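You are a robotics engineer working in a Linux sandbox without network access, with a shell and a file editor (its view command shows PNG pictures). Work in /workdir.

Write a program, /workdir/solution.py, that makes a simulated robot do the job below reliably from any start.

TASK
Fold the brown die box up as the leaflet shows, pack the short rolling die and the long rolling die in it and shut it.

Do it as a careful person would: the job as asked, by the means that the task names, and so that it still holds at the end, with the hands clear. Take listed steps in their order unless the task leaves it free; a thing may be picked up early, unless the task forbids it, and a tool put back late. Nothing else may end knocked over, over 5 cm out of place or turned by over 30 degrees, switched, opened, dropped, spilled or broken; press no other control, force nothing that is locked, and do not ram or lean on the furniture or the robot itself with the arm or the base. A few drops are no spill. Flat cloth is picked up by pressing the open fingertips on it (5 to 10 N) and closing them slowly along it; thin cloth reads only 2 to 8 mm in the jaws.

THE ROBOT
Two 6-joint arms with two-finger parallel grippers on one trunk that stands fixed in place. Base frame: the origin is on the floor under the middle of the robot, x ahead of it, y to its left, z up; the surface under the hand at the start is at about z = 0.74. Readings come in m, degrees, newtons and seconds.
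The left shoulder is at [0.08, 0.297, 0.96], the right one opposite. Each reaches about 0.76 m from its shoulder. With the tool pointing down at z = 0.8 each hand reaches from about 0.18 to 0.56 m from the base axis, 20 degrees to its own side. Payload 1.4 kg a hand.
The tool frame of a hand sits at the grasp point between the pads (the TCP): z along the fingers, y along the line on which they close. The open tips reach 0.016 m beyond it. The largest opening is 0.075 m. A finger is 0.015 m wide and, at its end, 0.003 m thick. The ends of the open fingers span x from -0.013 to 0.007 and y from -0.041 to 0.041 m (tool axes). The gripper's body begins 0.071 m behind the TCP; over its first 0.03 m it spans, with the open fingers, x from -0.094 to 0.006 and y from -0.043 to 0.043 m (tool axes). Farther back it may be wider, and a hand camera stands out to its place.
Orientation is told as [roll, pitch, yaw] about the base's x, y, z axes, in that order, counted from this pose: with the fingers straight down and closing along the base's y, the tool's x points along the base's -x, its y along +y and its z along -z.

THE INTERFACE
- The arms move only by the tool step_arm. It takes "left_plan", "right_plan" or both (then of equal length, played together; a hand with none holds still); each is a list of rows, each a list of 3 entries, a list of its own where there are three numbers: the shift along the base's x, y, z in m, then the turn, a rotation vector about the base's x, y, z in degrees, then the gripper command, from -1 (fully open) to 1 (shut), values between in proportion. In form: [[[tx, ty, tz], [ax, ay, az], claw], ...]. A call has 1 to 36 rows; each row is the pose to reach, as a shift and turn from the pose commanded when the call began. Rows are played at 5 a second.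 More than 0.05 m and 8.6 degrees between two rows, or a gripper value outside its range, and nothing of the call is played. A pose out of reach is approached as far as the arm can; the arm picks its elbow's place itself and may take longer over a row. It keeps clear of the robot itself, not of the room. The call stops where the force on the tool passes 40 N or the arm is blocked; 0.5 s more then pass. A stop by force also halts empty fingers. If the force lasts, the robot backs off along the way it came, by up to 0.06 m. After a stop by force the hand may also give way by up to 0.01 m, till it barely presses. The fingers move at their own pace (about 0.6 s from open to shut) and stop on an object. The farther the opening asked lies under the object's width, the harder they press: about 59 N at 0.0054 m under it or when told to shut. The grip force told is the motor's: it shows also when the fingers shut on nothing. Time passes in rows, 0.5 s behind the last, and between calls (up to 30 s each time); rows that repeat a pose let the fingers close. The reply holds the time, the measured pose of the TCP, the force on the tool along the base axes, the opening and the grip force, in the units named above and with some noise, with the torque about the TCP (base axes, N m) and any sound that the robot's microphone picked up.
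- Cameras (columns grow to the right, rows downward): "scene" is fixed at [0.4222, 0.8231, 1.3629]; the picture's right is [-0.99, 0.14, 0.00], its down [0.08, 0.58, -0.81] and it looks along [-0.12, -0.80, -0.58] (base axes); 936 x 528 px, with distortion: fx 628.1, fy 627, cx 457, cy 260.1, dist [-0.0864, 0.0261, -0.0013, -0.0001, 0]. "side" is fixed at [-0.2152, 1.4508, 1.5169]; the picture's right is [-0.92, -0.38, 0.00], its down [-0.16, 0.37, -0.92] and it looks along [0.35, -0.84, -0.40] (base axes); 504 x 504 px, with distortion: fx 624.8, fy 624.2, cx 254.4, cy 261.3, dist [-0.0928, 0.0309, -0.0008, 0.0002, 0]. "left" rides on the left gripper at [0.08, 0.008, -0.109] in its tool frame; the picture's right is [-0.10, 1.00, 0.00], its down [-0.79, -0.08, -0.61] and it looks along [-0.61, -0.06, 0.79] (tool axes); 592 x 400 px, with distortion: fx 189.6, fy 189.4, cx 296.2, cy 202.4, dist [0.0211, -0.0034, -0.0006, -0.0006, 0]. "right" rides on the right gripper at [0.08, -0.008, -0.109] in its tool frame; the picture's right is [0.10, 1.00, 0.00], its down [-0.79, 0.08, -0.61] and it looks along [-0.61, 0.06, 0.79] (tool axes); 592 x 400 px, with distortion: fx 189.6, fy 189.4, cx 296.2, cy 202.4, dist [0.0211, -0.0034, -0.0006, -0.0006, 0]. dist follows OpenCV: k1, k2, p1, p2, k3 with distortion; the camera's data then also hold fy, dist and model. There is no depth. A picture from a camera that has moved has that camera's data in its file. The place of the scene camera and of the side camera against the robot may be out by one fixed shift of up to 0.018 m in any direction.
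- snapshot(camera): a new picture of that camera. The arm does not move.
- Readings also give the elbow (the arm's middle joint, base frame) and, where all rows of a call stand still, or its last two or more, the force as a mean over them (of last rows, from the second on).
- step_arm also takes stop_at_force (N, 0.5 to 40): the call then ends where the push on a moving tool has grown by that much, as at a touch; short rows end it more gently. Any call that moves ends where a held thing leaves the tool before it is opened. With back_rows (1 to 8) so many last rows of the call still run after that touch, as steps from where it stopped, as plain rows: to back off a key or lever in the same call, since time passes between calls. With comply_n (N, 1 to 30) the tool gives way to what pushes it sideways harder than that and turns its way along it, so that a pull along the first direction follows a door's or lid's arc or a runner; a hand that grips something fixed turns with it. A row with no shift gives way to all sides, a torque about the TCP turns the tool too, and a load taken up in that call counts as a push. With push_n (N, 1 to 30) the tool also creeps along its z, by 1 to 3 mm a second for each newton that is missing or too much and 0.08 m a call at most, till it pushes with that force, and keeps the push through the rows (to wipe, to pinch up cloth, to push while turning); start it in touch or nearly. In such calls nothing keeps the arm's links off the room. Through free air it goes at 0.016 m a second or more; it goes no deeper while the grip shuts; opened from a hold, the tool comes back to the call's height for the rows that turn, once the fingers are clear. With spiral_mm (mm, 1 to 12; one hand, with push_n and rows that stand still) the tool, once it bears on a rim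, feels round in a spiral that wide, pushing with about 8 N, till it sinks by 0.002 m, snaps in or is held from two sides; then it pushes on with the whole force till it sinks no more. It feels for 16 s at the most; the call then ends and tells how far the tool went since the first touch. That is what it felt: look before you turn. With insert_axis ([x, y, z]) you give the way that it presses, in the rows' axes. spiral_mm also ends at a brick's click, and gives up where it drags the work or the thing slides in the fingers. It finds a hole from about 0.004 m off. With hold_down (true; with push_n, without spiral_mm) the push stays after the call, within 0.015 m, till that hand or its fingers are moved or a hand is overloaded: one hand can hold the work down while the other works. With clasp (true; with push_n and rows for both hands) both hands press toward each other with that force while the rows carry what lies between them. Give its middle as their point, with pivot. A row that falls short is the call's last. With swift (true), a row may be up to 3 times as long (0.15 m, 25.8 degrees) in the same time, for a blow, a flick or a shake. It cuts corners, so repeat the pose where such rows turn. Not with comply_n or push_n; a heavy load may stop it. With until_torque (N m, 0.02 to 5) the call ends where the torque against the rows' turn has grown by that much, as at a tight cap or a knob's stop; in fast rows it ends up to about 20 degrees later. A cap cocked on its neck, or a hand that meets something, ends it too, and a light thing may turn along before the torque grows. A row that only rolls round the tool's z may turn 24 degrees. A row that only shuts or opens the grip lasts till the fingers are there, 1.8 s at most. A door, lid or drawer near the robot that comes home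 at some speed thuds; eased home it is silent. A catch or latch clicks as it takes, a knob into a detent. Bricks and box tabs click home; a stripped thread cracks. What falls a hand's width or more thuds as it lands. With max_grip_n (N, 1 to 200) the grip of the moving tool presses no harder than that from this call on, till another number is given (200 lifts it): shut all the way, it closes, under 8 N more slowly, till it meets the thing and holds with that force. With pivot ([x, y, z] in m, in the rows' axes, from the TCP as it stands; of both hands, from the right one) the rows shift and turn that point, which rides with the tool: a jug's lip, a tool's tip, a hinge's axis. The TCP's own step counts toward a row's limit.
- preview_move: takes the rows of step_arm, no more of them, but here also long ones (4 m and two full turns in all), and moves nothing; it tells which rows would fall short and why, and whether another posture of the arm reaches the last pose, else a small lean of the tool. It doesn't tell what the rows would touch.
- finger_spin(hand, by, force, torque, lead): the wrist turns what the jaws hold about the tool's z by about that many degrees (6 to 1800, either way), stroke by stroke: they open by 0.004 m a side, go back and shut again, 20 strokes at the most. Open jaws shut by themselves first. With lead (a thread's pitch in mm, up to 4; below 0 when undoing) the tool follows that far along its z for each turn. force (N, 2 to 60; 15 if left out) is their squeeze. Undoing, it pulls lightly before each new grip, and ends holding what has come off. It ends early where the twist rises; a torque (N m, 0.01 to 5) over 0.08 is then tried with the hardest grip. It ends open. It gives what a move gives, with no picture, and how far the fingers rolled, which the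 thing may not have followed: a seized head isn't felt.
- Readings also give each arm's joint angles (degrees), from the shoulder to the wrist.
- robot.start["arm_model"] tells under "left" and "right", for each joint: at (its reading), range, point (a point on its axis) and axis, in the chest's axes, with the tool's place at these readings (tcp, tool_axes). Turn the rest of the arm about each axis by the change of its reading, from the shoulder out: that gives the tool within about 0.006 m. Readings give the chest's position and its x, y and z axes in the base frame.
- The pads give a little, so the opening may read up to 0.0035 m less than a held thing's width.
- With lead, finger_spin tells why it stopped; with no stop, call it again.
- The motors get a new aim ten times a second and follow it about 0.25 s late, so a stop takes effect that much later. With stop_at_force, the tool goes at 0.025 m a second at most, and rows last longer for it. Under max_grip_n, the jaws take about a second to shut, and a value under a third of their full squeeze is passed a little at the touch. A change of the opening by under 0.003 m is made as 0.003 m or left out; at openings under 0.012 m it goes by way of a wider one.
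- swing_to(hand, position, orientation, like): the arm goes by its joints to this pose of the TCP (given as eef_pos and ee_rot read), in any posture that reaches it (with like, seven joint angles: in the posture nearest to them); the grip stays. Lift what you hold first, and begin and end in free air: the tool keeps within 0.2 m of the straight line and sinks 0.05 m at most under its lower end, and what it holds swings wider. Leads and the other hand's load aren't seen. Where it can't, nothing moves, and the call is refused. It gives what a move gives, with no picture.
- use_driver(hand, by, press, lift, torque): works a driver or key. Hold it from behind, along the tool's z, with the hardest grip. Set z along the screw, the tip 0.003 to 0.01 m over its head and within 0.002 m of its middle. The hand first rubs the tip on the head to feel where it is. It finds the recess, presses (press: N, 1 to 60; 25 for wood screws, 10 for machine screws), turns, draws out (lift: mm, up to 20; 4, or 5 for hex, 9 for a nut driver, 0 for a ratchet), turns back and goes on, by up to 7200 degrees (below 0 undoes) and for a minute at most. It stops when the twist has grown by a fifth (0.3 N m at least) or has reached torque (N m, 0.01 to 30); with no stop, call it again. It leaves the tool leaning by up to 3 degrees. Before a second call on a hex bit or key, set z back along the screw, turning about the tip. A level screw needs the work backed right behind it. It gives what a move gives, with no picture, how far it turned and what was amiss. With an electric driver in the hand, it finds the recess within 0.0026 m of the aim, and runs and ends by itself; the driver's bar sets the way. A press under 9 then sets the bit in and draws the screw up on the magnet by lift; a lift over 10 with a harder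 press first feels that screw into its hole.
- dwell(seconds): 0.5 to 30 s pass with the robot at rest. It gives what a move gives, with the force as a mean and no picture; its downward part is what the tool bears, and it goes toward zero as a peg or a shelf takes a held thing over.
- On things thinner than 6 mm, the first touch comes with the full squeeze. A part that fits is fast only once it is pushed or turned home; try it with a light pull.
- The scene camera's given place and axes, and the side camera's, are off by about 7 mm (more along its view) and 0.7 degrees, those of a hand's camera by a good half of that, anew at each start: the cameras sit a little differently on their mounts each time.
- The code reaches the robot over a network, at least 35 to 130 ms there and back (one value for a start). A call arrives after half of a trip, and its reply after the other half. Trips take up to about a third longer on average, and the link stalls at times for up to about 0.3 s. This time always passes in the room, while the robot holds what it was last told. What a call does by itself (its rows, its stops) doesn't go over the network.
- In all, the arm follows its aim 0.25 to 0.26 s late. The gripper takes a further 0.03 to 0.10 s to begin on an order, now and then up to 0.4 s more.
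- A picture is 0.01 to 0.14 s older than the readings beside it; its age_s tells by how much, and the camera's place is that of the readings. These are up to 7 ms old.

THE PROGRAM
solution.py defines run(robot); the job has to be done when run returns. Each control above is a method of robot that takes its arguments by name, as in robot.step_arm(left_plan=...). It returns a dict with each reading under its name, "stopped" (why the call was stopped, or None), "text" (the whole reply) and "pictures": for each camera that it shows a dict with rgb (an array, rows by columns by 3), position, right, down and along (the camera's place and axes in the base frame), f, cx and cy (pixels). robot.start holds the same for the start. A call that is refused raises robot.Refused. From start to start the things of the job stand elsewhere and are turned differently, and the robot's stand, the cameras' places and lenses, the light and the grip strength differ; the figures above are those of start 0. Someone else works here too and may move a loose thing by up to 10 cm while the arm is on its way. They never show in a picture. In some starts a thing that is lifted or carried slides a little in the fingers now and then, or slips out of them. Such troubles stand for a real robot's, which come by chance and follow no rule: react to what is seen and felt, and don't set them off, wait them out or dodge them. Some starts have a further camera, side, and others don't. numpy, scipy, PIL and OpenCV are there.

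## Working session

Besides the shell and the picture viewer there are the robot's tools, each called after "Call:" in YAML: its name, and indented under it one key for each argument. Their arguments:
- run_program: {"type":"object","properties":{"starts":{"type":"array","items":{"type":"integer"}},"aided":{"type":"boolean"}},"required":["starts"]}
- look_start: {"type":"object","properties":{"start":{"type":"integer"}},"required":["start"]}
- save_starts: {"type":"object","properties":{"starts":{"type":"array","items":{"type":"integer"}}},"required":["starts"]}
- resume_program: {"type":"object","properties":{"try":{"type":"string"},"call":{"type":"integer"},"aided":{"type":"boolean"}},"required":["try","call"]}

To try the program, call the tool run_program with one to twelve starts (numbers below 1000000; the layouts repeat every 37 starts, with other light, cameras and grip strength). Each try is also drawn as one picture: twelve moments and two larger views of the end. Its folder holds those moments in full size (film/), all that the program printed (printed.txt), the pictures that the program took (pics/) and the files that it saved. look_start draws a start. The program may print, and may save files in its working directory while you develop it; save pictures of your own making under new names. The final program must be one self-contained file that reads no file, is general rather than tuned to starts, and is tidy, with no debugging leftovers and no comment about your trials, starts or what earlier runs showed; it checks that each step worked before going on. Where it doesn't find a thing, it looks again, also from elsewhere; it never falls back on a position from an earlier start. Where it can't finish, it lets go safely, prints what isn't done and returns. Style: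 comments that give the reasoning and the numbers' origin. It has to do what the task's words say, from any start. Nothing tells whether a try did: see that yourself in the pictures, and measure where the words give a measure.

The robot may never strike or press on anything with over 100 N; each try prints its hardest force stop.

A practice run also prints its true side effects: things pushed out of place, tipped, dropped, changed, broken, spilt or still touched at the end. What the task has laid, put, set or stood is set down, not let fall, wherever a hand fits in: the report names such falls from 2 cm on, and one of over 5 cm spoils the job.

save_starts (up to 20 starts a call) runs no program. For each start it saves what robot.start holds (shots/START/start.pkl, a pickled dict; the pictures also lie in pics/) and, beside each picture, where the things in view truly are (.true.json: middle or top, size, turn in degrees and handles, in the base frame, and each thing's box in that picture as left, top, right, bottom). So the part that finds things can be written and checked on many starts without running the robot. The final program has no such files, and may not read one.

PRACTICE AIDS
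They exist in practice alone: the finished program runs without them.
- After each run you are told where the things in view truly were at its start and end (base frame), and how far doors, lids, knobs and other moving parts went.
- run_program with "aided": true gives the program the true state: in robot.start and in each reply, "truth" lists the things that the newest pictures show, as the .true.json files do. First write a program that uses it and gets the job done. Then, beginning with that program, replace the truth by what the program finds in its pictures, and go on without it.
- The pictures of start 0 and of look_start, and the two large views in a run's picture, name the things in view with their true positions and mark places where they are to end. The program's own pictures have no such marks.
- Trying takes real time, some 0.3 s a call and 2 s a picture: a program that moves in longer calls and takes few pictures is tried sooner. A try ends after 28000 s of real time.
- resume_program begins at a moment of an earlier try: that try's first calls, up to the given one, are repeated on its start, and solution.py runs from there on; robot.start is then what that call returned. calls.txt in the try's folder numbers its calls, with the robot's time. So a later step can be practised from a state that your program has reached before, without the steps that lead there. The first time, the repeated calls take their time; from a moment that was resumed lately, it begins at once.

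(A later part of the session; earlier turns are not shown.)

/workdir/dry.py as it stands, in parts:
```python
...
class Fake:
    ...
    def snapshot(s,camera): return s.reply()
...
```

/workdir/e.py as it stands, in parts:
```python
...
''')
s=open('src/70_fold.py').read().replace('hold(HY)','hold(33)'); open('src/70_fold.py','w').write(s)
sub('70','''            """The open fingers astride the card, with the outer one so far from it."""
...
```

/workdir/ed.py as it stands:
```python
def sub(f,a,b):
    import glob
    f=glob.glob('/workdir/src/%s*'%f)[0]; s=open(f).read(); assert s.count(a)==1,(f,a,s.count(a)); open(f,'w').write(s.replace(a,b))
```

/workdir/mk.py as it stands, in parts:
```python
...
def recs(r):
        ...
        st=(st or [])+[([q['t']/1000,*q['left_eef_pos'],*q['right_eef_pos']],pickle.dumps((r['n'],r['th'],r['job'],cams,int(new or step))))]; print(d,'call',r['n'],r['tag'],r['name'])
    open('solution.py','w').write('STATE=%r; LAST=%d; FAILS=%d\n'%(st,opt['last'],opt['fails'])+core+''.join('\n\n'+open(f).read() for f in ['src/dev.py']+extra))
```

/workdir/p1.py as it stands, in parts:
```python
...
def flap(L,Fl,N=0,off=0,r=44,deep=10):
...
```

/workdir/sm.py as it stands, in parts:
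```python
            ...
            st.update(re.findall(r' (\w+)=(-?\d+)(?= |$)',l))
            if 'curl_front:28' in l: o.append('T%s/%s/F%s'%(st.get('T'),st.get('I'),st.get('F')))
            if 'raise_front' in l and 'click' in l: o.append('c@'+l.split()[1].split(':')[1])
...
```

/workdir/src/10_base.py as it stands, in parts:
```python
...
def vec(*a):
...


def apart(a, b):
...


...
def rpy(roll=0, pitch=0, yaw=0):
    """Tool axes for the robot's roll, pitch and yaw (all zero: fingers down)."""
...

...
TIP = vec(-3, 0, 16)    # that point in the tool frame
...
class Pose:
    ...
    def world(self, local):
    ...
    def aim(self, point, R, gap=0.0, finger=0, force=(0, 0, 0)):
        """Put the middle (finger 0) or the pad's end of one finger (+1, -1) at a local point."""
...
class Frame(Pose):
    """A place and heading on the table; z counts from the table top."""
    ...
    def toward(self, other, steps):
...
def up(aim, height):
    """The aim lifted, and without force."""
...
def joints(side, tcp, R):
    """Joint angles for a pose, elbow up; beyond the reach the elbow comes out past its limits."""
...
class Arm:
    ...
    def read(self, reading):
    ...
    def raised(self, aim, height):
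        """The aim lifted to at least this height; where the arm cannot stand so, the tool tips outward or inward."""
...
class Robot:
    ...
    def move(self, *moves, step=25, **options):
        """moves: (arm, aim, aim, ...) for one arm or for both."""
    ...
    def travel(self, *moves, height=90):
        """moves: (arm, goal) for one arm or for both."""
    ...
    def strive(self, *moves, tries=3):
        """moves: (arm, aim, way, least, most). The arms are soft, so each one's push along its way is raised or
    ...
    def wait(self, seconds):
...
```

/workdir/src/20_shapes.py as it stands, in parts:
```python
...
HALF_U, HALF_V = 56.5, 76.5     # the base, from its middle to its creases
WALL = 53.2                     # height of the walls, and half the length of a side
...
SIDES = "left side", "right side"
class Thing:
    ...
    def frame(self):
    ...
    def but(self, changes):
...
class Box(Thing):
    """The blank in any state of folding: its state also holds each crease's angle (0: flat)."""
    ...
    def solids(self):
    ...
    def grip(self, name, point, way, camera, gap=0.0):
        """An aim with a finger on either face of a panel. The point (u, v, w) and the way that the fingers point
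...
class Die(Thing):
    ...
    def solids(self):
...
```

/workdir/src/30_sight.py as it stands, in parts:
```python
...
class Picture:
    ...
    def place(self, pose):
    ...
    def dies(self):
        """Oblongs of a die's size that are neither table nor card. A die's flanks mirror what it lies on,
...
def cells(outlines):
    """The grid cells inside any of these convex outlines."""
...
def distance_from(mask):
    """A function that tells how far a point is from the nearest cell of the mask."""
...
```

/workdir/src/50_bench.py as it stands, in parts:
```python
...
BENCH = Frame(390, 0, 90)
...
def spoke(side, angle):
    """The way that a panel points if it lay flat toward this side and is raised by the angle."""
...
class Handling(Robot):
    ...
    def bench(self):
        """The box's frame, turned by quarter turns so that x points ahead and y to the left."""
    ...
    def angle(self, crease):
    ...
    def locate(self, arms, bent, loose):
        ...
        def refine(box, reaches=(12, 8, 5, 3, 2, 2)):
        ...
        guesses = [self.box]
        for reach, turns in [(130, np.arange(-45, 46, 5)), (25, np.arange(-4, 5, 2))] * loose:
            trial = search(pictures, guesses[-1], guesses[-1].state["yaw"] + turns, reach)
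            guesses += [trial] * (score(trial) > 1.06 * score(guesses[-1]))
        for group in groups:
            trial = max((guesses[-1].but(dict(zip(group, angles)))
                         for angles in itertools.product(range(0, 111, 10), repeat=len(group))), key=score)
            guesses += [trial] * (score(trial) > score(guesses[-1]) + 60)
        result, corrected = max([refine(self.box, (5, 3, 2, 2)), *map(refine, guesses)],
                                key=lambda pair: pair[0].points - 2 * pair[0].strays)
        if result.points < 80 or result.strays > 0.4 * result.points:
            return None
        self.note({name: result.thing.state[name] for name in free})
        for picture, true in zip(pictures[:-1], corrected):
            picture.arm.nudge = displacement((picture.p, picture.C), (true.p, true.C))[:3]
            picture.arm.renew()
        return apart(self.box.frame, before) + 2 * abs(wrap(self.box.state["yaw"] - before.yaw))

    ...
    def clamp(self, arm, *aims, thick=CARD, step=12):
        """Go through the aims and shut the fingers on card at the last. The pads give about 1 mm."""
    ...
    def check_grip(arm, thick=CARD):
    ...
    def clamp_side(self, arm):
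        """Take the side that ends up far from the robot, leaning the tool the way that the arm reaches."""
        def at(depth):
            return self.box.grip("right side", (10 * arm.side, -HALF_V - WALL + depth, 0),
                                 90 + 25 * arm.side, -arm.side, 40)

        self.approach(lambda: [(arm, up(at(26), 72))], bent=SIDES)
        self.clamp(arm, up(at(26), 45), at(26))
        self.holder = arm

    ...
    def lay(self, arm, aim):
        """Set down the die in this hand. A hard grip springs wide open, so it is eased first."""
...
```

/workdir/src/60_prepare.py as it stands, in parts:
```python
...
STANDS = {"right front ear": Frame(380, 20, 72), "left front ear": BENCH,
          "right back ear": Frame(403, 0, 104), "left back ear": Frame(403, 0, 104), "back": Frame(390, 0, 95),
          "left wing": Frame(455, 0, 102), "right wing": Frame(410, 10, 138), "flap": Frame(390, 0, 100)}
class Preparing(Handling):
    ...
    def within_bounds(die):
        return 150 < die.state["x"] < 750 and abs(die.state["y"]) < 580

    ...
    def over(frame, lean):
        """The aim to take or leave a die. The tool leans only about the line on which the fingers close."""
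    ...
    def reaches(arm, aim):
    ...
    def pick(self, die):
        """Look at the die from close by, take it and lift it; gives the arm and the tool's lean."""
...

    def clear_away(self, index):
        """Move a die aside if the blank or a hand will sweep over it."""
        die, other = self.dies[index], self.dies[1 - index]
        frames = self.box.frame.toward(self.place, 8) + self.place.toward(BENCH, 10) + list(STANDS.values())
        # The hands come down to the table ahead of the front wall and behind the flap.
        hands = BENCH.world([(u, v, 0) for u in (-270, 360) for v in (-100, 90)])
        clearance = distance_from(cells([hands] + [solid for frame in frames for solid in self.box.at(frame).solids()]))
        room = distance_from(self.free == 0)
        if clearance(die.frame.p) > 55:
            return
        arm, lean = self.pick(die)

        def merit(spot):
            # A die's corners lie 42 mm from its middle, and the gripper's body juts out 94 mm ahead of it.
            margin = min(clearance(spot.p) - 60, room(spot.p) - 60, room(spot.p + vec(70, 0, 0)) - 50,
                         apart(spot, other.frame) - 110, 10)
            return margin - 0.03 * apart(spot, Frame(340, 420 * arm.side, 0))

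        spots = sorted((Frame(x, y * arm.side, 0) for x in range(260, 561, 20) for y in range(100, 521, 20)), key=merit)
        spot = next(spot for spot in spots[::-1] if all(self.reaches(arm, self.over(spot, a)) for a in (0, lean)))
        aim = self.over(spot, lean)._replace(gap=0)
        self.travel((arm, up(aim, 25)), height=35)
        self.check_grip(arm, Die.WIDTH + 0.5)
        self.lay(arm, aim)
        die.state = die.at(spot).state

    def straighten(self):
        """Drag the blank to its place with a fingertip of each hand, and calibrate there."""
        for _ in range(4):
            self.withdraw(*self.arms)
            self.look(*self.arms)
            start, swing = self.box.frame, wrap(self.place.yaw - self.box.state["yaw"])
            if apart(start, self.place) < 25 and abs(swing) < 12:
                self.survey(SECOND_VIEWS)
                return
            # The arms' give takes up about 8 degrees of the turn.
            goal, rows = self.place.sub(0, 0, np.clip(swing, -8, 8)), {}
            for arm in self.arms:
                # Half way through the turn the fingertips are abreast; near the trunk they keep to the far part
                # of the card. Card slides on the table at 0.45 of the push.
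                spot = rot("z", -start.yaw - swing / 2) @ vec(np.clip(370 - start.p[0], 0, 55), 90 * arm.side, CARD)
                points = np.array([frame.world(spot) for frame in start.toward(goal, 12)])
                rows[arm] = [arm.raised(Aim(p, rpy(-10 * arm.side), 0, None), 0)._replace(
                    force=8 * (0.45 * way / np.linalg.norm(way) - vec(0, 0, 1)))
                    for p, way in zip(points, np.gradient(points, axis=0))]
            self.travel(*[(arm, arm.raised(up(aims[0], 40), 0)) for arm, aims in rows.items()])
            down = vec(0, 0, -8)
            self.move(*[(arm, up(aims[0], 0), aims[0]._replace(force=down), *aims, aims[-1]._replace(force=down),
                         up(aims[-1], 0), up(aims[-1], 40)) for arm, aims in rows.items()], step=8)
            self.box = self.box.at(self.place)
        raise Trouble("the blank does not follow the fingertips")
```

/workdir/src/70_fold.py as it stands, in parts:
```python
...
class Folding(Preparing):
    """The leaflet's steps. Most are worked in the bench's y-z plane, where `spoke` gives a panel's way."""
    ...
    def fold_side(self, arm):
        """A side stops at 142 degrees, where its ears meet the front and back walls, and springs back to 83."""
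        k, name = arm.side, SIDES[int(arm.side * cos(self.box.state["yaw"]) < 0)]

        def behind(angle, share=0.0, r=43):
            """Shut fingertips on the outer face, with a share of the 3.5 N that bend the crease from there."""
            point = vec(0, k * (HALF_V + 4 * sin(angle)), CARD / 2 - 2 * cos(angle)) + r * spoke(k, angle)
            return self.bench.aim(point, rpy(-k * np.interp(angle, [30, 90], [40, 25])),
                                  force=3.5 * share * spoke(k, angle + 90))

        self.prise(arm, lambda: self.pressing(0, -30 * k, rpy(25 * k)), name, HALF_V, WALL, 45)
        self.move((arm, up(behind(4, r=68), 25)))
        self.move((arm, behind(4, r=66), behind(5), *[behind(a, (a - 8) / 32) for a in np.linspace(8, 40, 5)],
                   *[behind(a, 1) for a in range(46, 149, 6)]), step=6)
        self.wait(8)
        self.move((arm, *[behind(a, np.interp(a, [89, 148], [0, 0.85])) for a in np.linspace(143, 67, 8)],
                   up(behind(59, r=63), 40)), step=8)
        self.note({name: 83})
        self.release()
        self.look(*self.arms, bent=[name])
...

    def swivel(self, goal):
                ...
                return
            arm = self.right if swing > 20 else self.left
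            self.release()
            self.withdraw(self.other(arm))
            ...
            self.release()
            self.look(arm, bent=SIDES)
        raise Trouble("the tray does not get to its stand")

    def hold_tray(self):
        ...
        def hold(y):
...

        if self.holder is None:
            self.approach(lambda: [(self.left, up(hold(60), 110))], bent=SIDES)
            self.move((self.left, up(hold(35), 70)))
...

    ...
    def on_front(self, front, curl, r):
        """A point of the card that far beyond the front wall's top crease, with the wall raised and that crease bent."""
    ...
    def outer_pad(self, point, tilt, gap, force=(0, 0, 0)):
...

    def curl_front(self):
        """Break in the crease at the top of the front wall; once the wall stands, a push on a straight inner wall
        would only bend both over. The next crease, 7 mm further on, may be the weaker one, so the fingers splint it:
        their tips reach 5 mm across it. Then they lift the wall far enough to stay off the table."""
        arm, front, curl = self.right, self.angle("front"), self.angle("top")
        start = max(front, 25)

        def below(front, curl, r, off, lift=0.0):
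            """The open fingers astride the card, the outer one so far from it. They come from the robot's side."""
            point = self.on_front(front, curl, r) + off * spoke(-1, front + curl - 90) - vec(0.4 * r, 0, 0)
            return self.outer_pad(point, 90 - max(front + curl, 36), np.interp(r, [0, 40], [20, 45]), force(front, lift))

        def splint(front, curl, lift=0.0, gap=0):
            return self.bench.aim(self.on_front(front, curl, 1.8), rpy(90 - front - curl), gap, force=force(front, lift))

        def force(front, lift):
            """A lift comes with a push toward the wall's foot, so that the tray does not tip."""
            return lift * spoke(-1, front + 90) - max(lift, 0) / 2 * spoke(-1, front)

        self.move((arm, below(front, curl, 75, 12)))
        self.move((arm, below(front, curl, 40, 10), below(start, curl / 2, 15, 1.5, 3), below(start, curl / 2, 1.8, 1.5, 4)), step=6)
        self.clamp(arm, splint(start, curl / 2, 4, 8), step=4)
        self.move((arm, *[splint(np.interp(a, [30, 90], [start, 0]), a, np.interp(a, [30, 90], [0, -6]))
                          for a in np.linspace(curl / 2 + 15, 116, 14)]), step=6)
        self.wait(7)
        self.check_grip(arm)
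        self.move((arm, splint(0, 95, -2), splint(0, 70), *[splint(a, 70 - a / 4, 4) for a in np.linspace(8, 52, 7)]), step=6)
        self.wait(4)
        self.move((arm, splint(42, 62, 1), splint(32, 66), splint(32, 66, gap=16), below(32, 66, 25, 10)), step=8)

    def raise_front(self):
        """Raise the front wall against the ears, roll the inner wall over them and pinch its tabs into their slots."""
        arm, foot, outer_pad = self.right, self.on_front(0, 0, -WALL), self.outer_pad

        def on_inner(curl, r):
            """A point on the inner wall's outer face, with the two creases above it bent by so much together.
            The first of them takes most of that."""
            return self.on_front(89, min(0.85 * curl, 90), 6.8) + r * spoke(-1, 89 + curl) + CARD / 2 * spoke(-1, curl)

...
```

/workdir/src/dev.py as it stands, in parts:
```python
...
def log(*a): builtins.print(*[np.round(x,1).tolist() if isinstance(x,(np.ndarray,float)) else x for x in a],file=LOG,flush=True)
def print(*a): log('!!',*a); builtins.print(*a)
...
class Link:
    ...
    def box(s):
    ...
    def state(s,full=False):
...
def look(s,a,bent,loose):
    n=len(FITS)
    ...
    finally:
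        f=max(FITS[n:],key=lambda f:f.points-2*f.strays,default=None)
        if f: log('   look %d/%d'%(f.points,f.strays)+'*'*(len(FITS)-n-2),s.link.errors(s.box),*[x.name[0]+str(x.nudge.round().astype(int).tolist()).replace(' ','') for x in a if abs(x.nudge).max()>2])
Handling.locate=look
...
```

View /workdir/v/a.png

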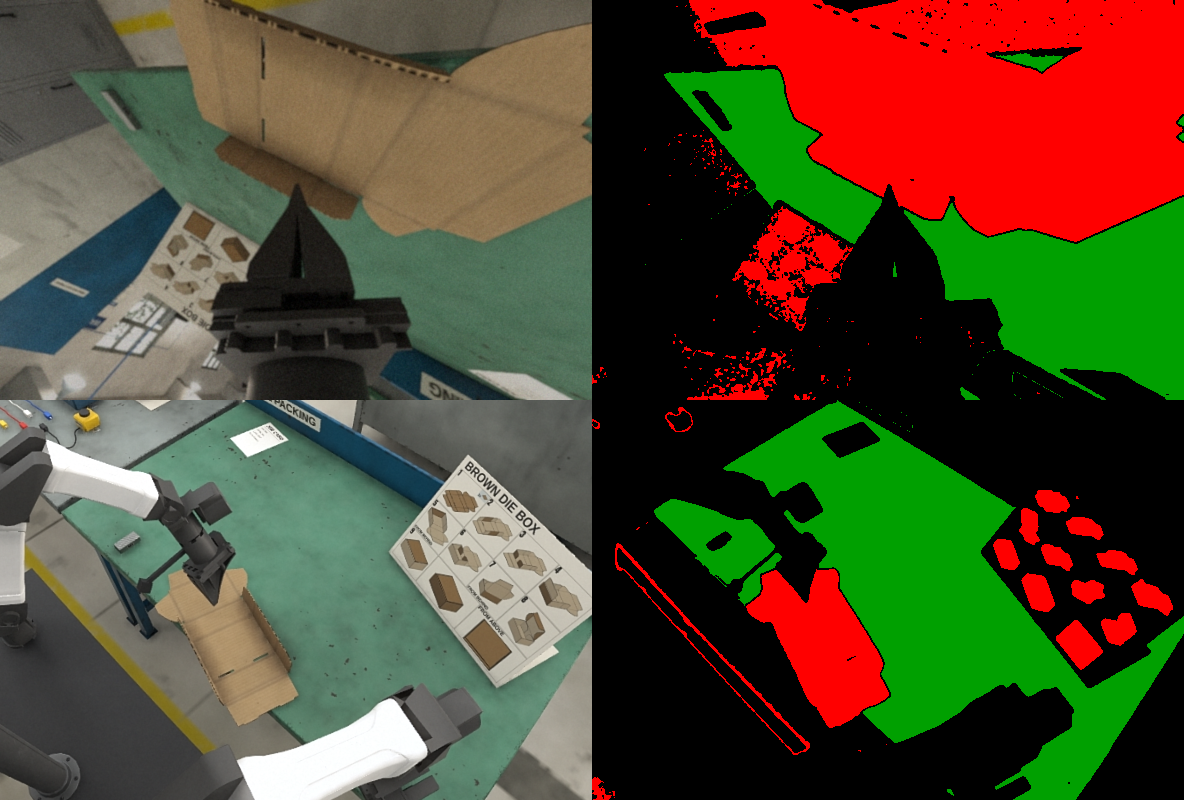

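```bash
cd /workdir && python3 mk.py && python3 dry.py 22 0 v | tr '|' '\n' | awk '{for(i=1;i<=NF;i++) if($i ~ /^m-?[0-9]+$/ && substr($i,2)+0<10) print}' | cut -c1-60 | paste - - - | head -40; cat src/20_shapes.py
```

```text
22 T793 0 travel:2 c117 BODY m9 L337 	 0 travel:2 c117 BODY m9 L301 	 1 lay:5 c117 BODY m8 L341 
 1 lay:6 c117 BODY m8 L341 	 3 travel:2 c117 BODY m5 L341 	 3 travel:2 c86 BODY m8 L342 
 3 travel:2 c81 BODY m9 L309 	 7 travel:2 c96 BODY m6 L307 	 17 travel:2 c114 BODY m5 L335 
 17 travel:2 c114 BODY m5 L335 	 18 travel:2 c113 BODY m6 L328 	 18 travel:2 c70 BODY m7 L262 
 18 travel:2 c69 BODY m0 L259 	 18 pack:17 c113 BODY m3 L272 	 18 lay:5 c113 BODY m4 L266 
 18 lay:6 c113 BODY m4 L295 	 18 travel:2 c113 BODY m8 L308 	0 T804 0 travel:2 c117 BODY m8 L294 
 0 travel:2 c113 BODY m9 L286 	 3 travel:2 c86 BODY m8 L261 	 3 travel:2 c81 BODY m9 L264 
 7 travel:2 c96 BODY m6 L218 	 17 travel:2 c86 BODY m7 L288 	 18 travel:2 c113 BODY m6 L265 
# -------------------------------------------------------------------- shapes

# The blank, measured flat: u runs from the middle of the base toward the lid,
# v to the left of that. The card is 3 mm thick and folds about its mid-plane.
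CARD = 3.0
HALF_U, HALF_V = 56.5, 76.5     # the base, from its middle to its creases
WALL = 53.2                     # height of the walls, and half the length of a side
Panel = namedtuple("Panel", "parent crease way outlines")


def both_halves(*points):
    return list(points) + [(u, -v) for u, v in points]


def panels():
    """Each panel: what it hangs on, a point of its crease, the way it points when flat, convex outlines."""
    tabs = [[(u, s * v) for u in (-160, -168.5) for v in (26.5, 57.5)] for s in (1, -1)]
    wing = (114.5, 72), (118.6, 86.8), (130, 98.3), (145, 108.7), (163, 117.8), (186, 117.8), (204, 72)
    ear = (53.2, 79.5), (111.7, 79.5), (111.7, 118.4), (92, 127.7), (53.2, 127.8)
    table = {
        "base": Panel(None, None, None, [both_halves((-HALF_U, HALF_V), (HALF_U, HALF_V))]),
        "front": Panel("base", (-HALF_U, 0), (-1, 0), [both_halves((-HALF_U, 78), (-109.7, 78))]),
        "top": Panel("front", (-109.7, 0), (-1, 0), [both_halves((-109.7, 74.5), (-116.5, 74.5))]),
        "inner": Panel("top", (-116.5, 0), (-1, 0), [both_halves((-116.5, 74.5), (-165.6, 70.8))] + tabs),
        "back": Panel("base", (HALF_U, 0), (1, 0), [both_halves((HALF_U, 76), (109.7, 76))]),
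        "lid": Panel("back", (109.7, 0), (1, 0), [both_halves((109.7, 72), (212.5, 72))]),
        "flap": Panel("lid", (212.5, 0), (1, 0), [both_halves((212.5, 68.5), (256, 56.8))])}
    for name, s in SIDE.items():
        table[name + " side"] = Panel("base", (0, s * HALF_V), (0, s),
                                      [[(u, s * v) for u in (-WALL, WALL) for v in (HALF_V, HALF_V + WALL)]])
        table[name + " wing"] = Panel("lid", (0, s * 72), (0, s), [[(u, s * v) for u, v in wing]])
        for end, e in ("front", -1), ("back", 1):
            table["%s %s ear" % (name, end)] = Panel(name + " side", (e * WALL, 0), (e, 0),
                                                     [[(e * u, s * v) for u, v in ear]])
    return table


PANELS = panels()
SIDES = "left side", "right side"


class Thing:
    """Something that stands on the table; `state` holds x, y, yaw and whatever else shapes it."""

    def __init__(self, **state):
        self.state = state

    @property
    def frame(self):
        return Frame(self.state["x"], self.state["y"], self.state["yaw"])

    def but(self, changes):
        other = copy.copy(self)
        other.state = {**self.state, **changes}
        return other

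    def at(self, frame):
        return self.but({"x": frame.p[0], "y": frame.p[1], "yaw": frame.yaw})


class Box(Thing):
    """The blank in any state of folding: its state also holds each crease's angle (0: flat)."""

    def __init__(self, x, y, yaw):
        super().__init__(x=x, y=y, yaw=yaw, **{name: 0.0 for name in PANELS if name != "base"})

    def poses(self):
        """For each panel the turn and shift that take its flat (u, v, 0) into the room."""
        frame = self.frame
        poses = {"base": (frame.R, frame.world((0, 0, CARD / 2)))}
        for name, panel in list(PANELS.items())[1:]:
            R, t = poses[panel.parent]
            du, dv = panel.way
            folded = R @ (rot("x", dv * self.state[name]) if dv else rot("y", -du * self.state[name]))
            poses[name] = folded, t + (R - folded) @ vec(*panel.crease, 0)
        return poses

    SLABS = [(name, np.array([(u, v, w) for u, v in outline for w in (-CARD / 2, CARD / 2)]))
             for name, panel in PANELS.items() for outline in panel.outlines]

    def solids(self):
        poses = self.poses()
        return [corners @ poses[name][0].T + poses[name][1] for name, corners in self.SLABS]

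    def grip(self, name, point, way, camera, gap=0.0):
        """An aim with a finger on either face of a panel. The point (u, v, w) and the way that the fingers point
        are those of the flat blank; `camera` is 1 for the hand's camera to the left of that way, else -1."""
        R, t = self.poses()[name]
        z, x = rot("z", way)[:, 0], camera * rot("z", way)[:, 1]
        return Pose(t, R).aim(point, np.array([x, np.cross(z, x), z]).T, gap)


class Die(Thing):
    WIDTH, HEIGHT = 28.0, 16.0

    def __init__(self, x, y, yaw, length):
        super().__init__(x=x, y=y, yaw=yaw, length=length)

    def solids(self):
        return [self.frame.world([(u * self.state["length"] / 2, v * self.WIDTH / 2, w)
                                  for u in (-1, 1) for v in (-1, 1) for w in (0, self.HEIGHT)])]
```

View /workdir/runs/053_start31/pics/000_scene.png

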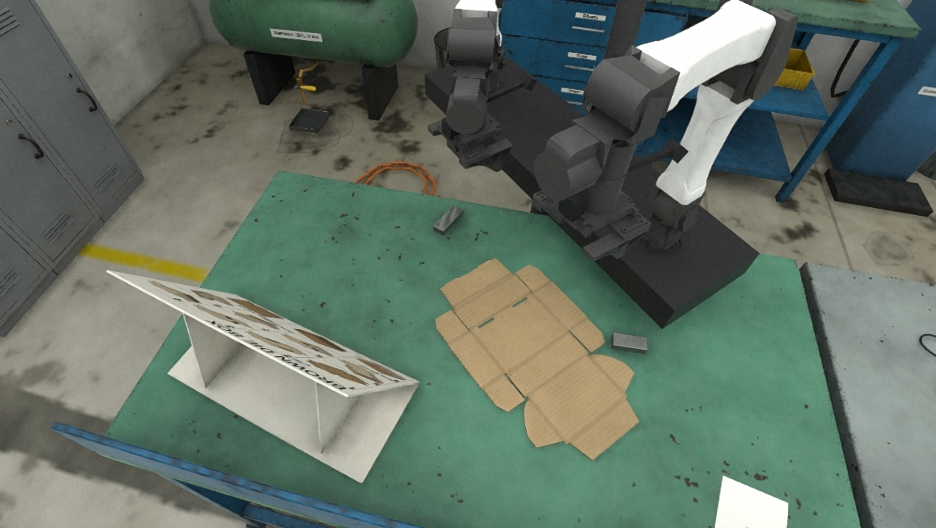

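```bash
cd /workdir && cat > t2.py <<'E'
import glob,numpy as np
G={'__name__':'x'}; exec(''.join(open(f).read() for f in sorted(glob.glob('src/[012]0*.py'))),G); globals().update({k:v for k,v in G.items() if k[:2]!='__'})
for side in 1,-1:
  for lean in 25,12,0,-12:
    for fr in (380,20,72),(390,0,90),(395,40,180),(395,40,0):
        b=Box(*fr).but({'left side':82,'right side':82})
        a=b.grip("right side",(10*side,-HALF_V-WALL+26,0),90+lean*side,-side,40)
        print(side,lean,fr,*[joints(side,x.p-x.R@TIP,x.R).round().astype(int).tolist() for x in (a,up(a,72))])
E
python3 t2.py; python3 - <<'E'
import mk,pickle,numpy as np,glob
for d in sorted(glob.glob('runs/05[13]*')):
    _,o=mk.recs(d[5:]); D=pickle.loads(o[-1]['job']); print(d[5:],*[a['zero'].round(1).tolist() for a in D['arms']])
E
```

```text
1 25 (380, 20, 72) [-31, 67, 46, 69, -26, 75] [-31, 66, 31, 85, -26, 75]
1 25 (390, 0, 90) [-30, 61, 58, 55, -25, 57] [-30, 57, 48, 68, -25, 57]
1 25 (395, 40, 180) [-28, 23, 129, 3, 5, -29] [-28, 12, 123, 20, 5, -29]
1 25 (395, 40, 0) [-44, 84, 14, 106, -12, 137] [-44, 77, 14, 113, -12, 137]
1 12 (380, 20, 72) [-36, 75, 29, 80, -14, 72] [-36, 75, 14, 95, -14, 72]
1 12 (390, 0, 90) [-34, 73, 32, 74, -14, 55] [-34, 75, 14, 92, -14, 55]
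1 12 (395, 40, 180) [-25, 30, 114, 21, -2, -26] [-25, 21, 108, 36, -2, -26]
1 12 (395, 40, 0) [-47, 70, 39, 85, -3, 133] [-47, 75, 14, 106, -3, 133]
1 0 (380, 20, 72) [-40, 83, 14, 90, -3, 68] [-40, 76, 14, 98, -3, 68]
1 0 (390, 0, 90) [-37, 83, 14, 89, -5, 53] [-37, 76, 14, 97, -5, 53]
1 0 (395, 40, 180) [-23, 39, 100, 39, -7, -23] [-23, 31, 93, 52, -7, -23]
1 0 (395, 40, 0) [-50, 58, 64, 64, 5, 129] [-50, 54, 55, 77, 5, 129]
1 -12 (380, 20, 72) [-43, 85, 14, 94, 7, 65] [-43, 77, 14, 101, 7, 65]
1 -12 (390, 0, 90) [-40, 85, 14, 95, 4, 50] [-40, 78, 14, 102, 4, 50]
1 -12 (395, 40, 180) [-21, 50, 83, 56, -12, -19] [-21, 43, 77, 69, -12, -19]
1 -12 (395, 40, 0) [-54, 51, 80, 48, 14, 127] [-54, 45, 74, 61, 14, 127]
-1 25 (380, 20, 72) [31, 51, 78, 37, 22, -37] [31, 45, 72, 49, 22, -37]
-1 25 (390, 0, 90) [30, 61, 58, 55, 25, -57] [30, 57, 48, 68, 25, -57]
-1 25 (395, 40, 180) [49, 84, 14, 104, 14, -132] [49, 78, 14, 111, 14, -132]
-1 25 (395, 40, 0) [39, 30, 116, 9, -10, 39] [39, 21, 110, 24, -10, 39]
-1 12 (380, 20, 72) [34, 62, 56, 58, 14, -37] [34, 59, 45, 72, 14, -37]
-1 12 (390, 0, 90) [34, 73, 32, 74, 14, -55] [34, 75, 14, 92, 14, -55]
-1 12 (395, 40, 180) [52, 83, 14, 97, 5, -127] [52, 76, 14, 104, 5, -127]
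-1 12 (395, 40, 0) [36, 37, 102, 26, -1, 36] [36, 29, 96, 40, -1, 36]
-1 0 (380, 20, 72) [36, 83, 14, 88, 6, -36] [36, 75, 14, 95, 6, -36]
-1 0 (390, 0, 90) [37, 83, 14, 89, 5, -53] [37, 76, 14, 97, 5, -53]
-1 0 (395, 40, 180) [56, 83, 14, 90, -4, -124] [56, 76, 14, 97, -4, -124]
-1 0 (395, 40, 0) [33, 46, 87, 43, 7, 33] [33, 39, 81, 56, 7, 33]
-1 -12 (380, 20, 72) [39, 85, 14, 96, 0, -34] [39, 78, 14, 103, 0, -34]
-1 -12 (390, 0, 90) [40, 85, 14, 95, -4, -50] [40, 78, 14, 102, -4, -50]
-1 -12 (395, 40, 180) [59, 71, 41, 68, -14, -122] [59, 71, 25, 85, -14, -122]
-1 -12 (395, 40, 0) [30, 57, 69, 61, 13, 29] [30, 52, 62, 73, 13, 29]
051_start11 [0.4, -0.1, 0.6, 1.1, 0.5, -3.1] [-0.1, -0.5, 1.4, -3.0, 1.4, -1.8]
051_start14 [-0.0, -1.0, 0.9, 1.4, 0.4, -3.7] [-0.7, 0.2, 0.8, -3.5, 1.7, 2.2]
051_start17 [-0.2, -0.4, 0.1, -4.6, 1.5, 0.9] [0.3, -0.8, 1.2, 1.2, -1.5, -0.5]
051_start21 [1.0, -0.4, 0.6, 3.2, -0.8, -1.4] [-0.7, 0.3, 0.5, 2.8, 0.2, -2.0]
051_start24 [0.1, -0.4, 1.0, 2.0, 1.2, 0.8] [0.2, -0.5, 0.3, -3.7, 0.3, 0.4]
051_start25 [0.3, -0.5, 0.6, -0.2, -0.3, 2.5] [-0.1, -0.3, 1.3, -0.2, 0.1, 1.3]
051_start26 [-0.4, -0.8, 0.9, -0.0, 2.2, 2.2] [-0.0, -0.4, 1.3, 2.5, -1.0, -0.4]
051_start28 [0.5, -0.7, 0.7, -0.9, -1.6, 3.5] [-0.6, 0.5, 1.0, 1.9, -0.3, 0.2]
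051_start29 [0.7, -0.2, 0.3, -5.1, -0.2, 4.1] [-0.0, -0.0, 0.9, 1.2, 1.3, -4.1]
051_start32 [-0.5, -0.6, 1.2, 1.7, 1.2, 1.3] [1.0, -1.4, 1.8, -0.3, -4.3, -0.4]
051_start35 [0.7, -0.1, 0.2, -0.5, -1.8, -1.4] [-0.8, -0.1, 0.8, -1.2, 2.3, -1.7]
051_start8 [0.5, -0.9, 1.1, 2.1, 0.4, -2.4] [-0.0, -0.6, 0.9, -0.5, -0.4, -2.0]
053_start0 [0.5, -0.7, -0.1, -3.5, 0.2, -0.4] [-0.4, -0.2, 2.1, -2.1, 1.1, -1.0]
053_start1 [0.3, -0.9, 1.4, 0.8, -0.5, 3.9] [-0.6, -0.8, 0.3, -2.7, -0.3, -4.5]
053_start2 [0.8, -0.4, 0.8, 0.3, -0.3, -0.0] [-0.6, -0.4, 1.8, 1.9, 0.3, -1.7]
053_start21 [0.8, -0.8, 0.5, 3.9, -1.0, -1.5] [-0.6, -0.6, 1.2, 3.0, 0.4, -1.9]
053_start24 [0.1, -0.4, 1.0, 2.0, 1.3, 0.9] [0.2, -0.4, 0.2, -3.7, 0.3, 0.5]
053_start3 [-0.6, -1.9, 0.8, 1.0, 3.2, -1.4] [-0.2, -0.4, 1.9, -1.5, -0.0, 1.5]
053_start31 [0.1, -0.7, 0.6, -1.1, 1.1, 0.3] [0.6, -0.2, 0.9, 1.6, -0.8, -0.8]
053_start4 [0.4, -0.3, 1.3, -1.3, -0.2, 1.8] [-0.4, -0.8, 0.7, 0.6, 0.1, 0.7]
053_start5 [-0.3, -0.4, 1.4, 2.0, 1.8, -0.2] [0.5, -0.3, 0.9, 0.4, -1.7, -0.9]
053_start6 [0.3, -1.2, 1.0, 0.2, -0.4, -1.4] [-0.8, 0.0, 0.8, -0.1, 1.5, -3.4]
053_start7 [-0.2, -0.3, 0.8, 0.7, 1.9, -2.1] [0.1, 0.0, 0.9, -0.0, 0.2, -1.4]
053_start8 [0.4, -0.7, 0.9, 2.4, 0.6, -2.5] [0.0, -0.6, 0.8, -0.4, -0.5, -1.9]
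```

```bash
cd /workdir && cat > t2.py <<'E'
import glob,numpy as np
G={'__name__':'x'}; exec(''.join(open(f).read() for f in sorted(glob.glob('src/[012]0*.py'))),G); globals().update({k:v for k,v in G.items() if k[:2]!='__'})
for side in 1,-1:
  for u,v in (22,25),(-19,-12):
    for lean in -20,-10,0,10,20,30,40:
        a=Frame(390,0,0).aim((-v,u,9),rpy(0,-lean))
        print(side,u,lean,*[joints(side,x.p-x.R@TIP,x.R).round().astype(int).tolist()[1:4] for x in (a,up(a,81))])
E
python3 t2.py | paste - - 
```

```text
1 22 -20 [71, 48, 77] [66, 40, 91]	1 22 -10 [59, 68, 61] [53, 61, 74]
1 22 0 [50, 82, 47] [43, 76, 61]	1 22 10 [43, 95, 34] [35, 88, 49]
1 22 20 [38, 105, 22] [29, 99, 37]	1 22 30 [35, 115, 9] [24, 109, 26]
1 22 40 [33, 123, -4] [21, 118, 14]	1 -19 -20 [88, 14, 95] [80, 14, 103]
1 -19 -10 [81, 24, 83] [77, 14, 97]	1 -19 0 [64, 57, 60] [59, 47, 74]
1 -19 10 [54, 74, 44] [48, 66, 58]	1 -19 20 [48, 87, 31] [40, 80, 45]
1 -19 30 [44, 98, 17] [35, 92, 32]	1 -19 40 [42, 107, 4] [31, 103, 19]
-1 22 -20 [88, 14, 94] [79, 14, 103]	-1 22 -10 [67, 53, 68] [62, 43, 82]
-1 22 0 [57, 70, 53] [51, 63, 67]	-1 22 10 [49, 84, 40] [42, 77, 54]
-1 22 20 [44, 95, 28] [36, 88, 43]	-1 22 30 [40, 104, 16] [31, 99, 31]
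-1 22 40 [39, 112, 4] [28, 107, 20]	-1 -19 -20 [88, 14, 95] [79, 14, 104]
-1 -19 -10 [69, 49, 71] [65, 38, 85]	-1 -19 0 [57, 69, 54] [51, 61, 67]
-1 -19 10 [49, 84, 39] [42, 77, 53]	-1 -19 20 [43, 96, 25] [35, 90, 40]
-1 -19 30 [39, 107, 12] [29, 102, 27]	-1 -19 40 [37, 116, -3] [25, 112, 14]
```

```bash
cd /workdir && python3 - <<'E'
from ed import sub
import re
s=open('src/70_fold.py').read()
a=s.index('    def curl_front(self):'); b=s.index('    def raise_front(self):')
s=s[:a]+'''    def curl_front(self):
        """Break in the crease at the top of the front wall; once the wall stands, a push on a straight inner wall
        would only bend both over. The next crease, 7 mm further on, may be the weaker one, so the fingers splint it:
        their tips reach 4 mm across it."""
        arm, seen = self.right, (self.angle("front"), self.angle("top"))

        def below(front, curl, r):
            """The open fingers astride the card, the outer one 10 mm from it. They come from the robot's side."""
            point = self.on_front(front, curl, r) + 10 * spoke(-1, front + curl - 90) - vec(0.4 * r, 0, 0)
            return self.outer_pad(point, 90 - max(front + curl, 36), np.interp(r, [0, 40], [20, 45]))

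        def at(front, curl, r=2.5, lift=0.0, gap=0):
            """A lift comes with a push toward the wall's foot, so that the tray does not tip."""
            return self.bench.aim(self.on_front(front, curl, r), rpy(90 - front - curl), gap,
                                  force=lift * spoke(-1, front + 90) - max(lift, 0) / 2 * spoke(-1, front))

        def lift(curls, r):
            """Held at 53 degrees, the wall comes to rest at 30, well off the table."""
            self.move((arm, *[at(a, curl, r, 4) for a, curl in zip(np.linspace(8, 53, 7), np.linspace(*curls, 7))]), step=6)
            self.wait(5)
            self.check_grip(arm)
            self.move((arm, at(42, curls[1], r, 1), at(31, curls[1], r), at(31, curls[1], r, gap=24)), step=8)

        # The pads would stick if they had to slide in under the card, so it is first lifted by its end.
        self.move((arm, below(*seen, 75)))
        self.clamp(arm, below(*seen, 40), at(seen[0] + 4, max(seen[1], 32 - seen[0]), 33, 1, 8), step=6)
        lift((30, 7), 33)
        self.strive((arm, at(31, 7, gap=24), -self.bench.R @ spoke(-1, 38), -4, 4))
        self.clamp(arm, arm.aim)
        self.move((arm, *[at(np.interp(a, [30, 90], [31, 0]), a, lift=np.interp(a, [30, 90], [0, -6]))
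                          for a in np.linspace(20, 116, 15)]), step=6)
        self.wait(7)
        self.move((arm, at(0, 95, lift=-2), at(0, 70)), step=6)
        lift((68, 60), 2.5)
        self.move((arm, below(31, 64, 25)), step=8)

'''+s[b:]
open('src/70_fold.py','w').write(s)
sub('70','''            arm = self.right if swing > 20 else self.left
''','''            arm = self.right if abs(self.box.state["yaw"] % 360 - 180) > 80 else self.left
''')
sub('70','self.look(arm, bent=SIDES)','self.look(arm)')
sub('70','up(hold(60), 110))], bent=SIDES)','up(hold(60), 110))])')
sub('50','[(arm, up(at(26), 72))], bent=SIDES)','[(arm, arm.raised(up(at(26), 72), 0))])')
sub('70','''        self.move((arm, up(behind(4, r=68), 25)))
        self.move((arm, behind(4, r=66), behind(5), *[behind(a, (a - 8) / 32) for a in np.linspace(8, 40, 5)],
''','''        low = min(self.angle(name) / 3, 8)
        self.move((arm, up(behind(low, r=68), 25)))
        self.move((arm, behind(low, r=66), behind(low + 1), *[behind(a, (a - 8) / 32) for a in range(16, 41, 8)],
''')
sub('50','''        result, corrected = max([refine(self.box, (5, 3, 2, 2)), *map(refine, guesses)],
                                key=lambda pair: pair[0].points - 2 * pair[0].strays)
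''','''        fits = [refine(self.box, (5, 3, 2, 2)), *map(refine, guesses)]
        result, corrected = max((pair for pair in fits if pair[0].points >= fits[0][0].points),
                                key=lambda pair: pair[0].points - 2 * pair[0].strays)
''')
sub('60','abs(die.state["y"]) < 580','abs(die.state["y"]) < 640')
s=open('src/60_prepare.py').read()
a=s.index('    def clear_away(self, index):'); b=s.index('    def straighten(self):')
s=s[:a]+'''    def sweeping(self):
        """A function that tells how near the blank, or a hand that works on it, will yet come to a point."""
        frames = self.box.frame.toward(self.place, 8) + self.place.toward(BENCH, 10) + list(STANDS.values())
        # The hands come down to the table ahead of the front wall and behind the flap.
        hands = BENCH.world([(u, v, 0) for u in (-270, 360) for v in (-100, 90)])
        return distance_from(cells([hands] + [solid for frame in frames for solid in self.box.at(frame).solids()]))

    def clear_away(self, index):
        die = self.dies[index]
        if self.sweeping()(die.frame.p) < 55:
            self.put_aside(die, *self.pick(die))

    def put_aside(self, die, arm, lean):
        """Lay the die that this hand holds on bare table, out of the way and in easy reach."""
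        clearance, room = self.sweeping(), distance_from((self.free == 0) | cells(self.box.solids()))
        other = next(other for other in self.dies if other is not die)

        def merit(spot):
            # A die's corners lie 42 mm from its middle, and the gripper's body juts out 94 mm ahead of it.
            margin = min(clearance(spot.p) - 60, 2 * (room(spot.p) - 60), room(spot.p + vec(70, 0, 0)) - 50,
                         apart(spot, other.frame) - 110, 10)
            return margin - 0.03 * apart(spot, Frame(340, 420 * arm.side, 0))

        spots = sorted((Frame(x, y * arm.side, 0) for x in range(260, 561, 20) for y in range(100, 601, 20)), key=merit)
        spot = next(spot for spot in spots[::-1] if all(self.reaches(arm, self.over(spot, a)) for a in (0, lean)))
        aim = self.over(spot, lean)._replace(gap=0)
        self.travel((arm, up(aim, 25)), height=35)
        self.check_grip(arm, Die.WIDTH + 0.5)
        self.lay(arm, aim)
        die.state = die.at(spot).state

'''+s[b:]
open('src/60_prepare.py','w').write(s)
sub('80','''        arm, lean = self.pick(die)

''','''        arm, lean = self.pick(die)
        if lean < 0:
            # Over the box the wrist cannot lean that way.
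            self.put_aside(die, arm, lean)
            arm, lean = self.pick(die)

''')
s=open('src/dev.py').read()
s=s.replace("""        f=max(FITS[n:],key=lambda f:f.points-2*f.strays,default=None)
        if f: log('   look %d/%d'%(f.points,f.strays)+'*'*(len(FITS)-n-2),""","""        f=max([f for f in FITS[n:] if f.points>=FITS[n].points],key=lambda f:f.points-2*f.strays,default=None)
        if f: log('   look %d/%d'%(f.points,f.strays)+''.join('*%d/%d'%(g.points,g.strays) for g in FITS[n:] if len(FITS)-n>2),""")
s+='''
_curl=Folding.curl_front
def curl(s): _curl(s); log('   curled',s.link.state(True)[20:70]); s.link.snapshot(camera='right'); s.link.snapshot(camera='scene')
Folding.curl_front=curl
'''
open('src/dev.py','w').write(s)
s=open('sm.py').read()
s=s.replace("if 'curl_front:28' in l: o.append","if 'lift:5' in l: o.append")
open('sm.py','w').write(s)
E
python3 mk.py && (timeout 580 python3 dry.py 22 31 21 17 0 | tr '|' '\n' | grep -v "19 shut\|11 fold_ear\|prise:24" | cut -c1-90 | uniq | head -60)
```

```text
22 T819 ce [395.0, 40.0] 0 
31 T830 ce [395.0, 40.0] 180 
 1 travel:2 c-5 BODY 
 1 travel:2 c-8 BODY 
 1 clamp:3 c-7 BODY 
 1 pick:25 c20 BODY 
 1 travel:2 c18 BODY 
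 3 straighten:21 c17 BODY 
 17 clamp:3 c15 BODY 
21 T832 ce [380.0, 40.0] 0 
 2 travel:2 c18 BODY 
 2 lay:3 c19 BODY 
 2 lay:4 c19 BODY 
 2 lay:5 c19 BODY 
 3 straighten:21 c21 BODY 
 6 fold_ear:30 L17 
 9 clamp:3 L8 
 9 lift:2 L17 
17 T821 ce [380.0, 40.0] 0 
0 T816 ce [395.0, 40.0] 0 
```

```bash
cd /workdir && python3 - <<'E'
from ed import sub
sub('70','''        def below(front, curl, r):
            """The open fingers astride the card, the outer one 10 mm from it. They come from the robot's side."""
            point = self.on_front(front, curl, r) + 10 * spoke(-1, front + curl - 90) - vec(0.4 * r, 0, 0)
            return self.outer_pad(point, 90 - max(front + curl, 36), np.interp(r, [0, 40], [20, 45]))
''','''        def point(front, curl, r):
            """The hand comes from the robot's side, where nothing stands."""
            return self.on_front(front, curl, r) - vec(0.5 * r, 0, 0)

        def below(front, curl, r):
            """The open fingers astride the card, the outer one 10 mm from it."""
            return self.outer_pad(point(front, curl, r) + 10 * spoke(-1, front + curl - 90),
                                  90 - max(front + curl, 36), np.interp(r, [0, 40], [20, 45]))
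''')
sub('70','return self.bench.aim(self.on_front(front, curl, r), rpy(90 - front - curl), gap,','return self.bench.aim(point(front, curl, r), rpy(90 - front - curl), gap,')
sub('70','''        self.strive((arm, at(31, 7, gap=24), -self''','''        self.move((arm, at(31, 7, 6, gap=24)), step=6)
        self.strive((arm, at(31, 7, gap=24), -self''')
E
python3 mk.py && (timeout 580 python3 dry.py 21 | tr '|' '\n' | grep -v "19 shut\|11 fold_ear\|prise:24" | cut -c1-90 | uniq | head -60); python3 mk.py fails=3; cp -r src old/src_054
```

```text
21 T833 2 travel:2 c18 BODY 
 2 lay:3 c19 BODY 
 2 lay:4 c19 BODY 
 2 lay:5 c19 BODY 
 3 straighten:21 c21 BODY 
 6 fold_ear:30 L17 
```

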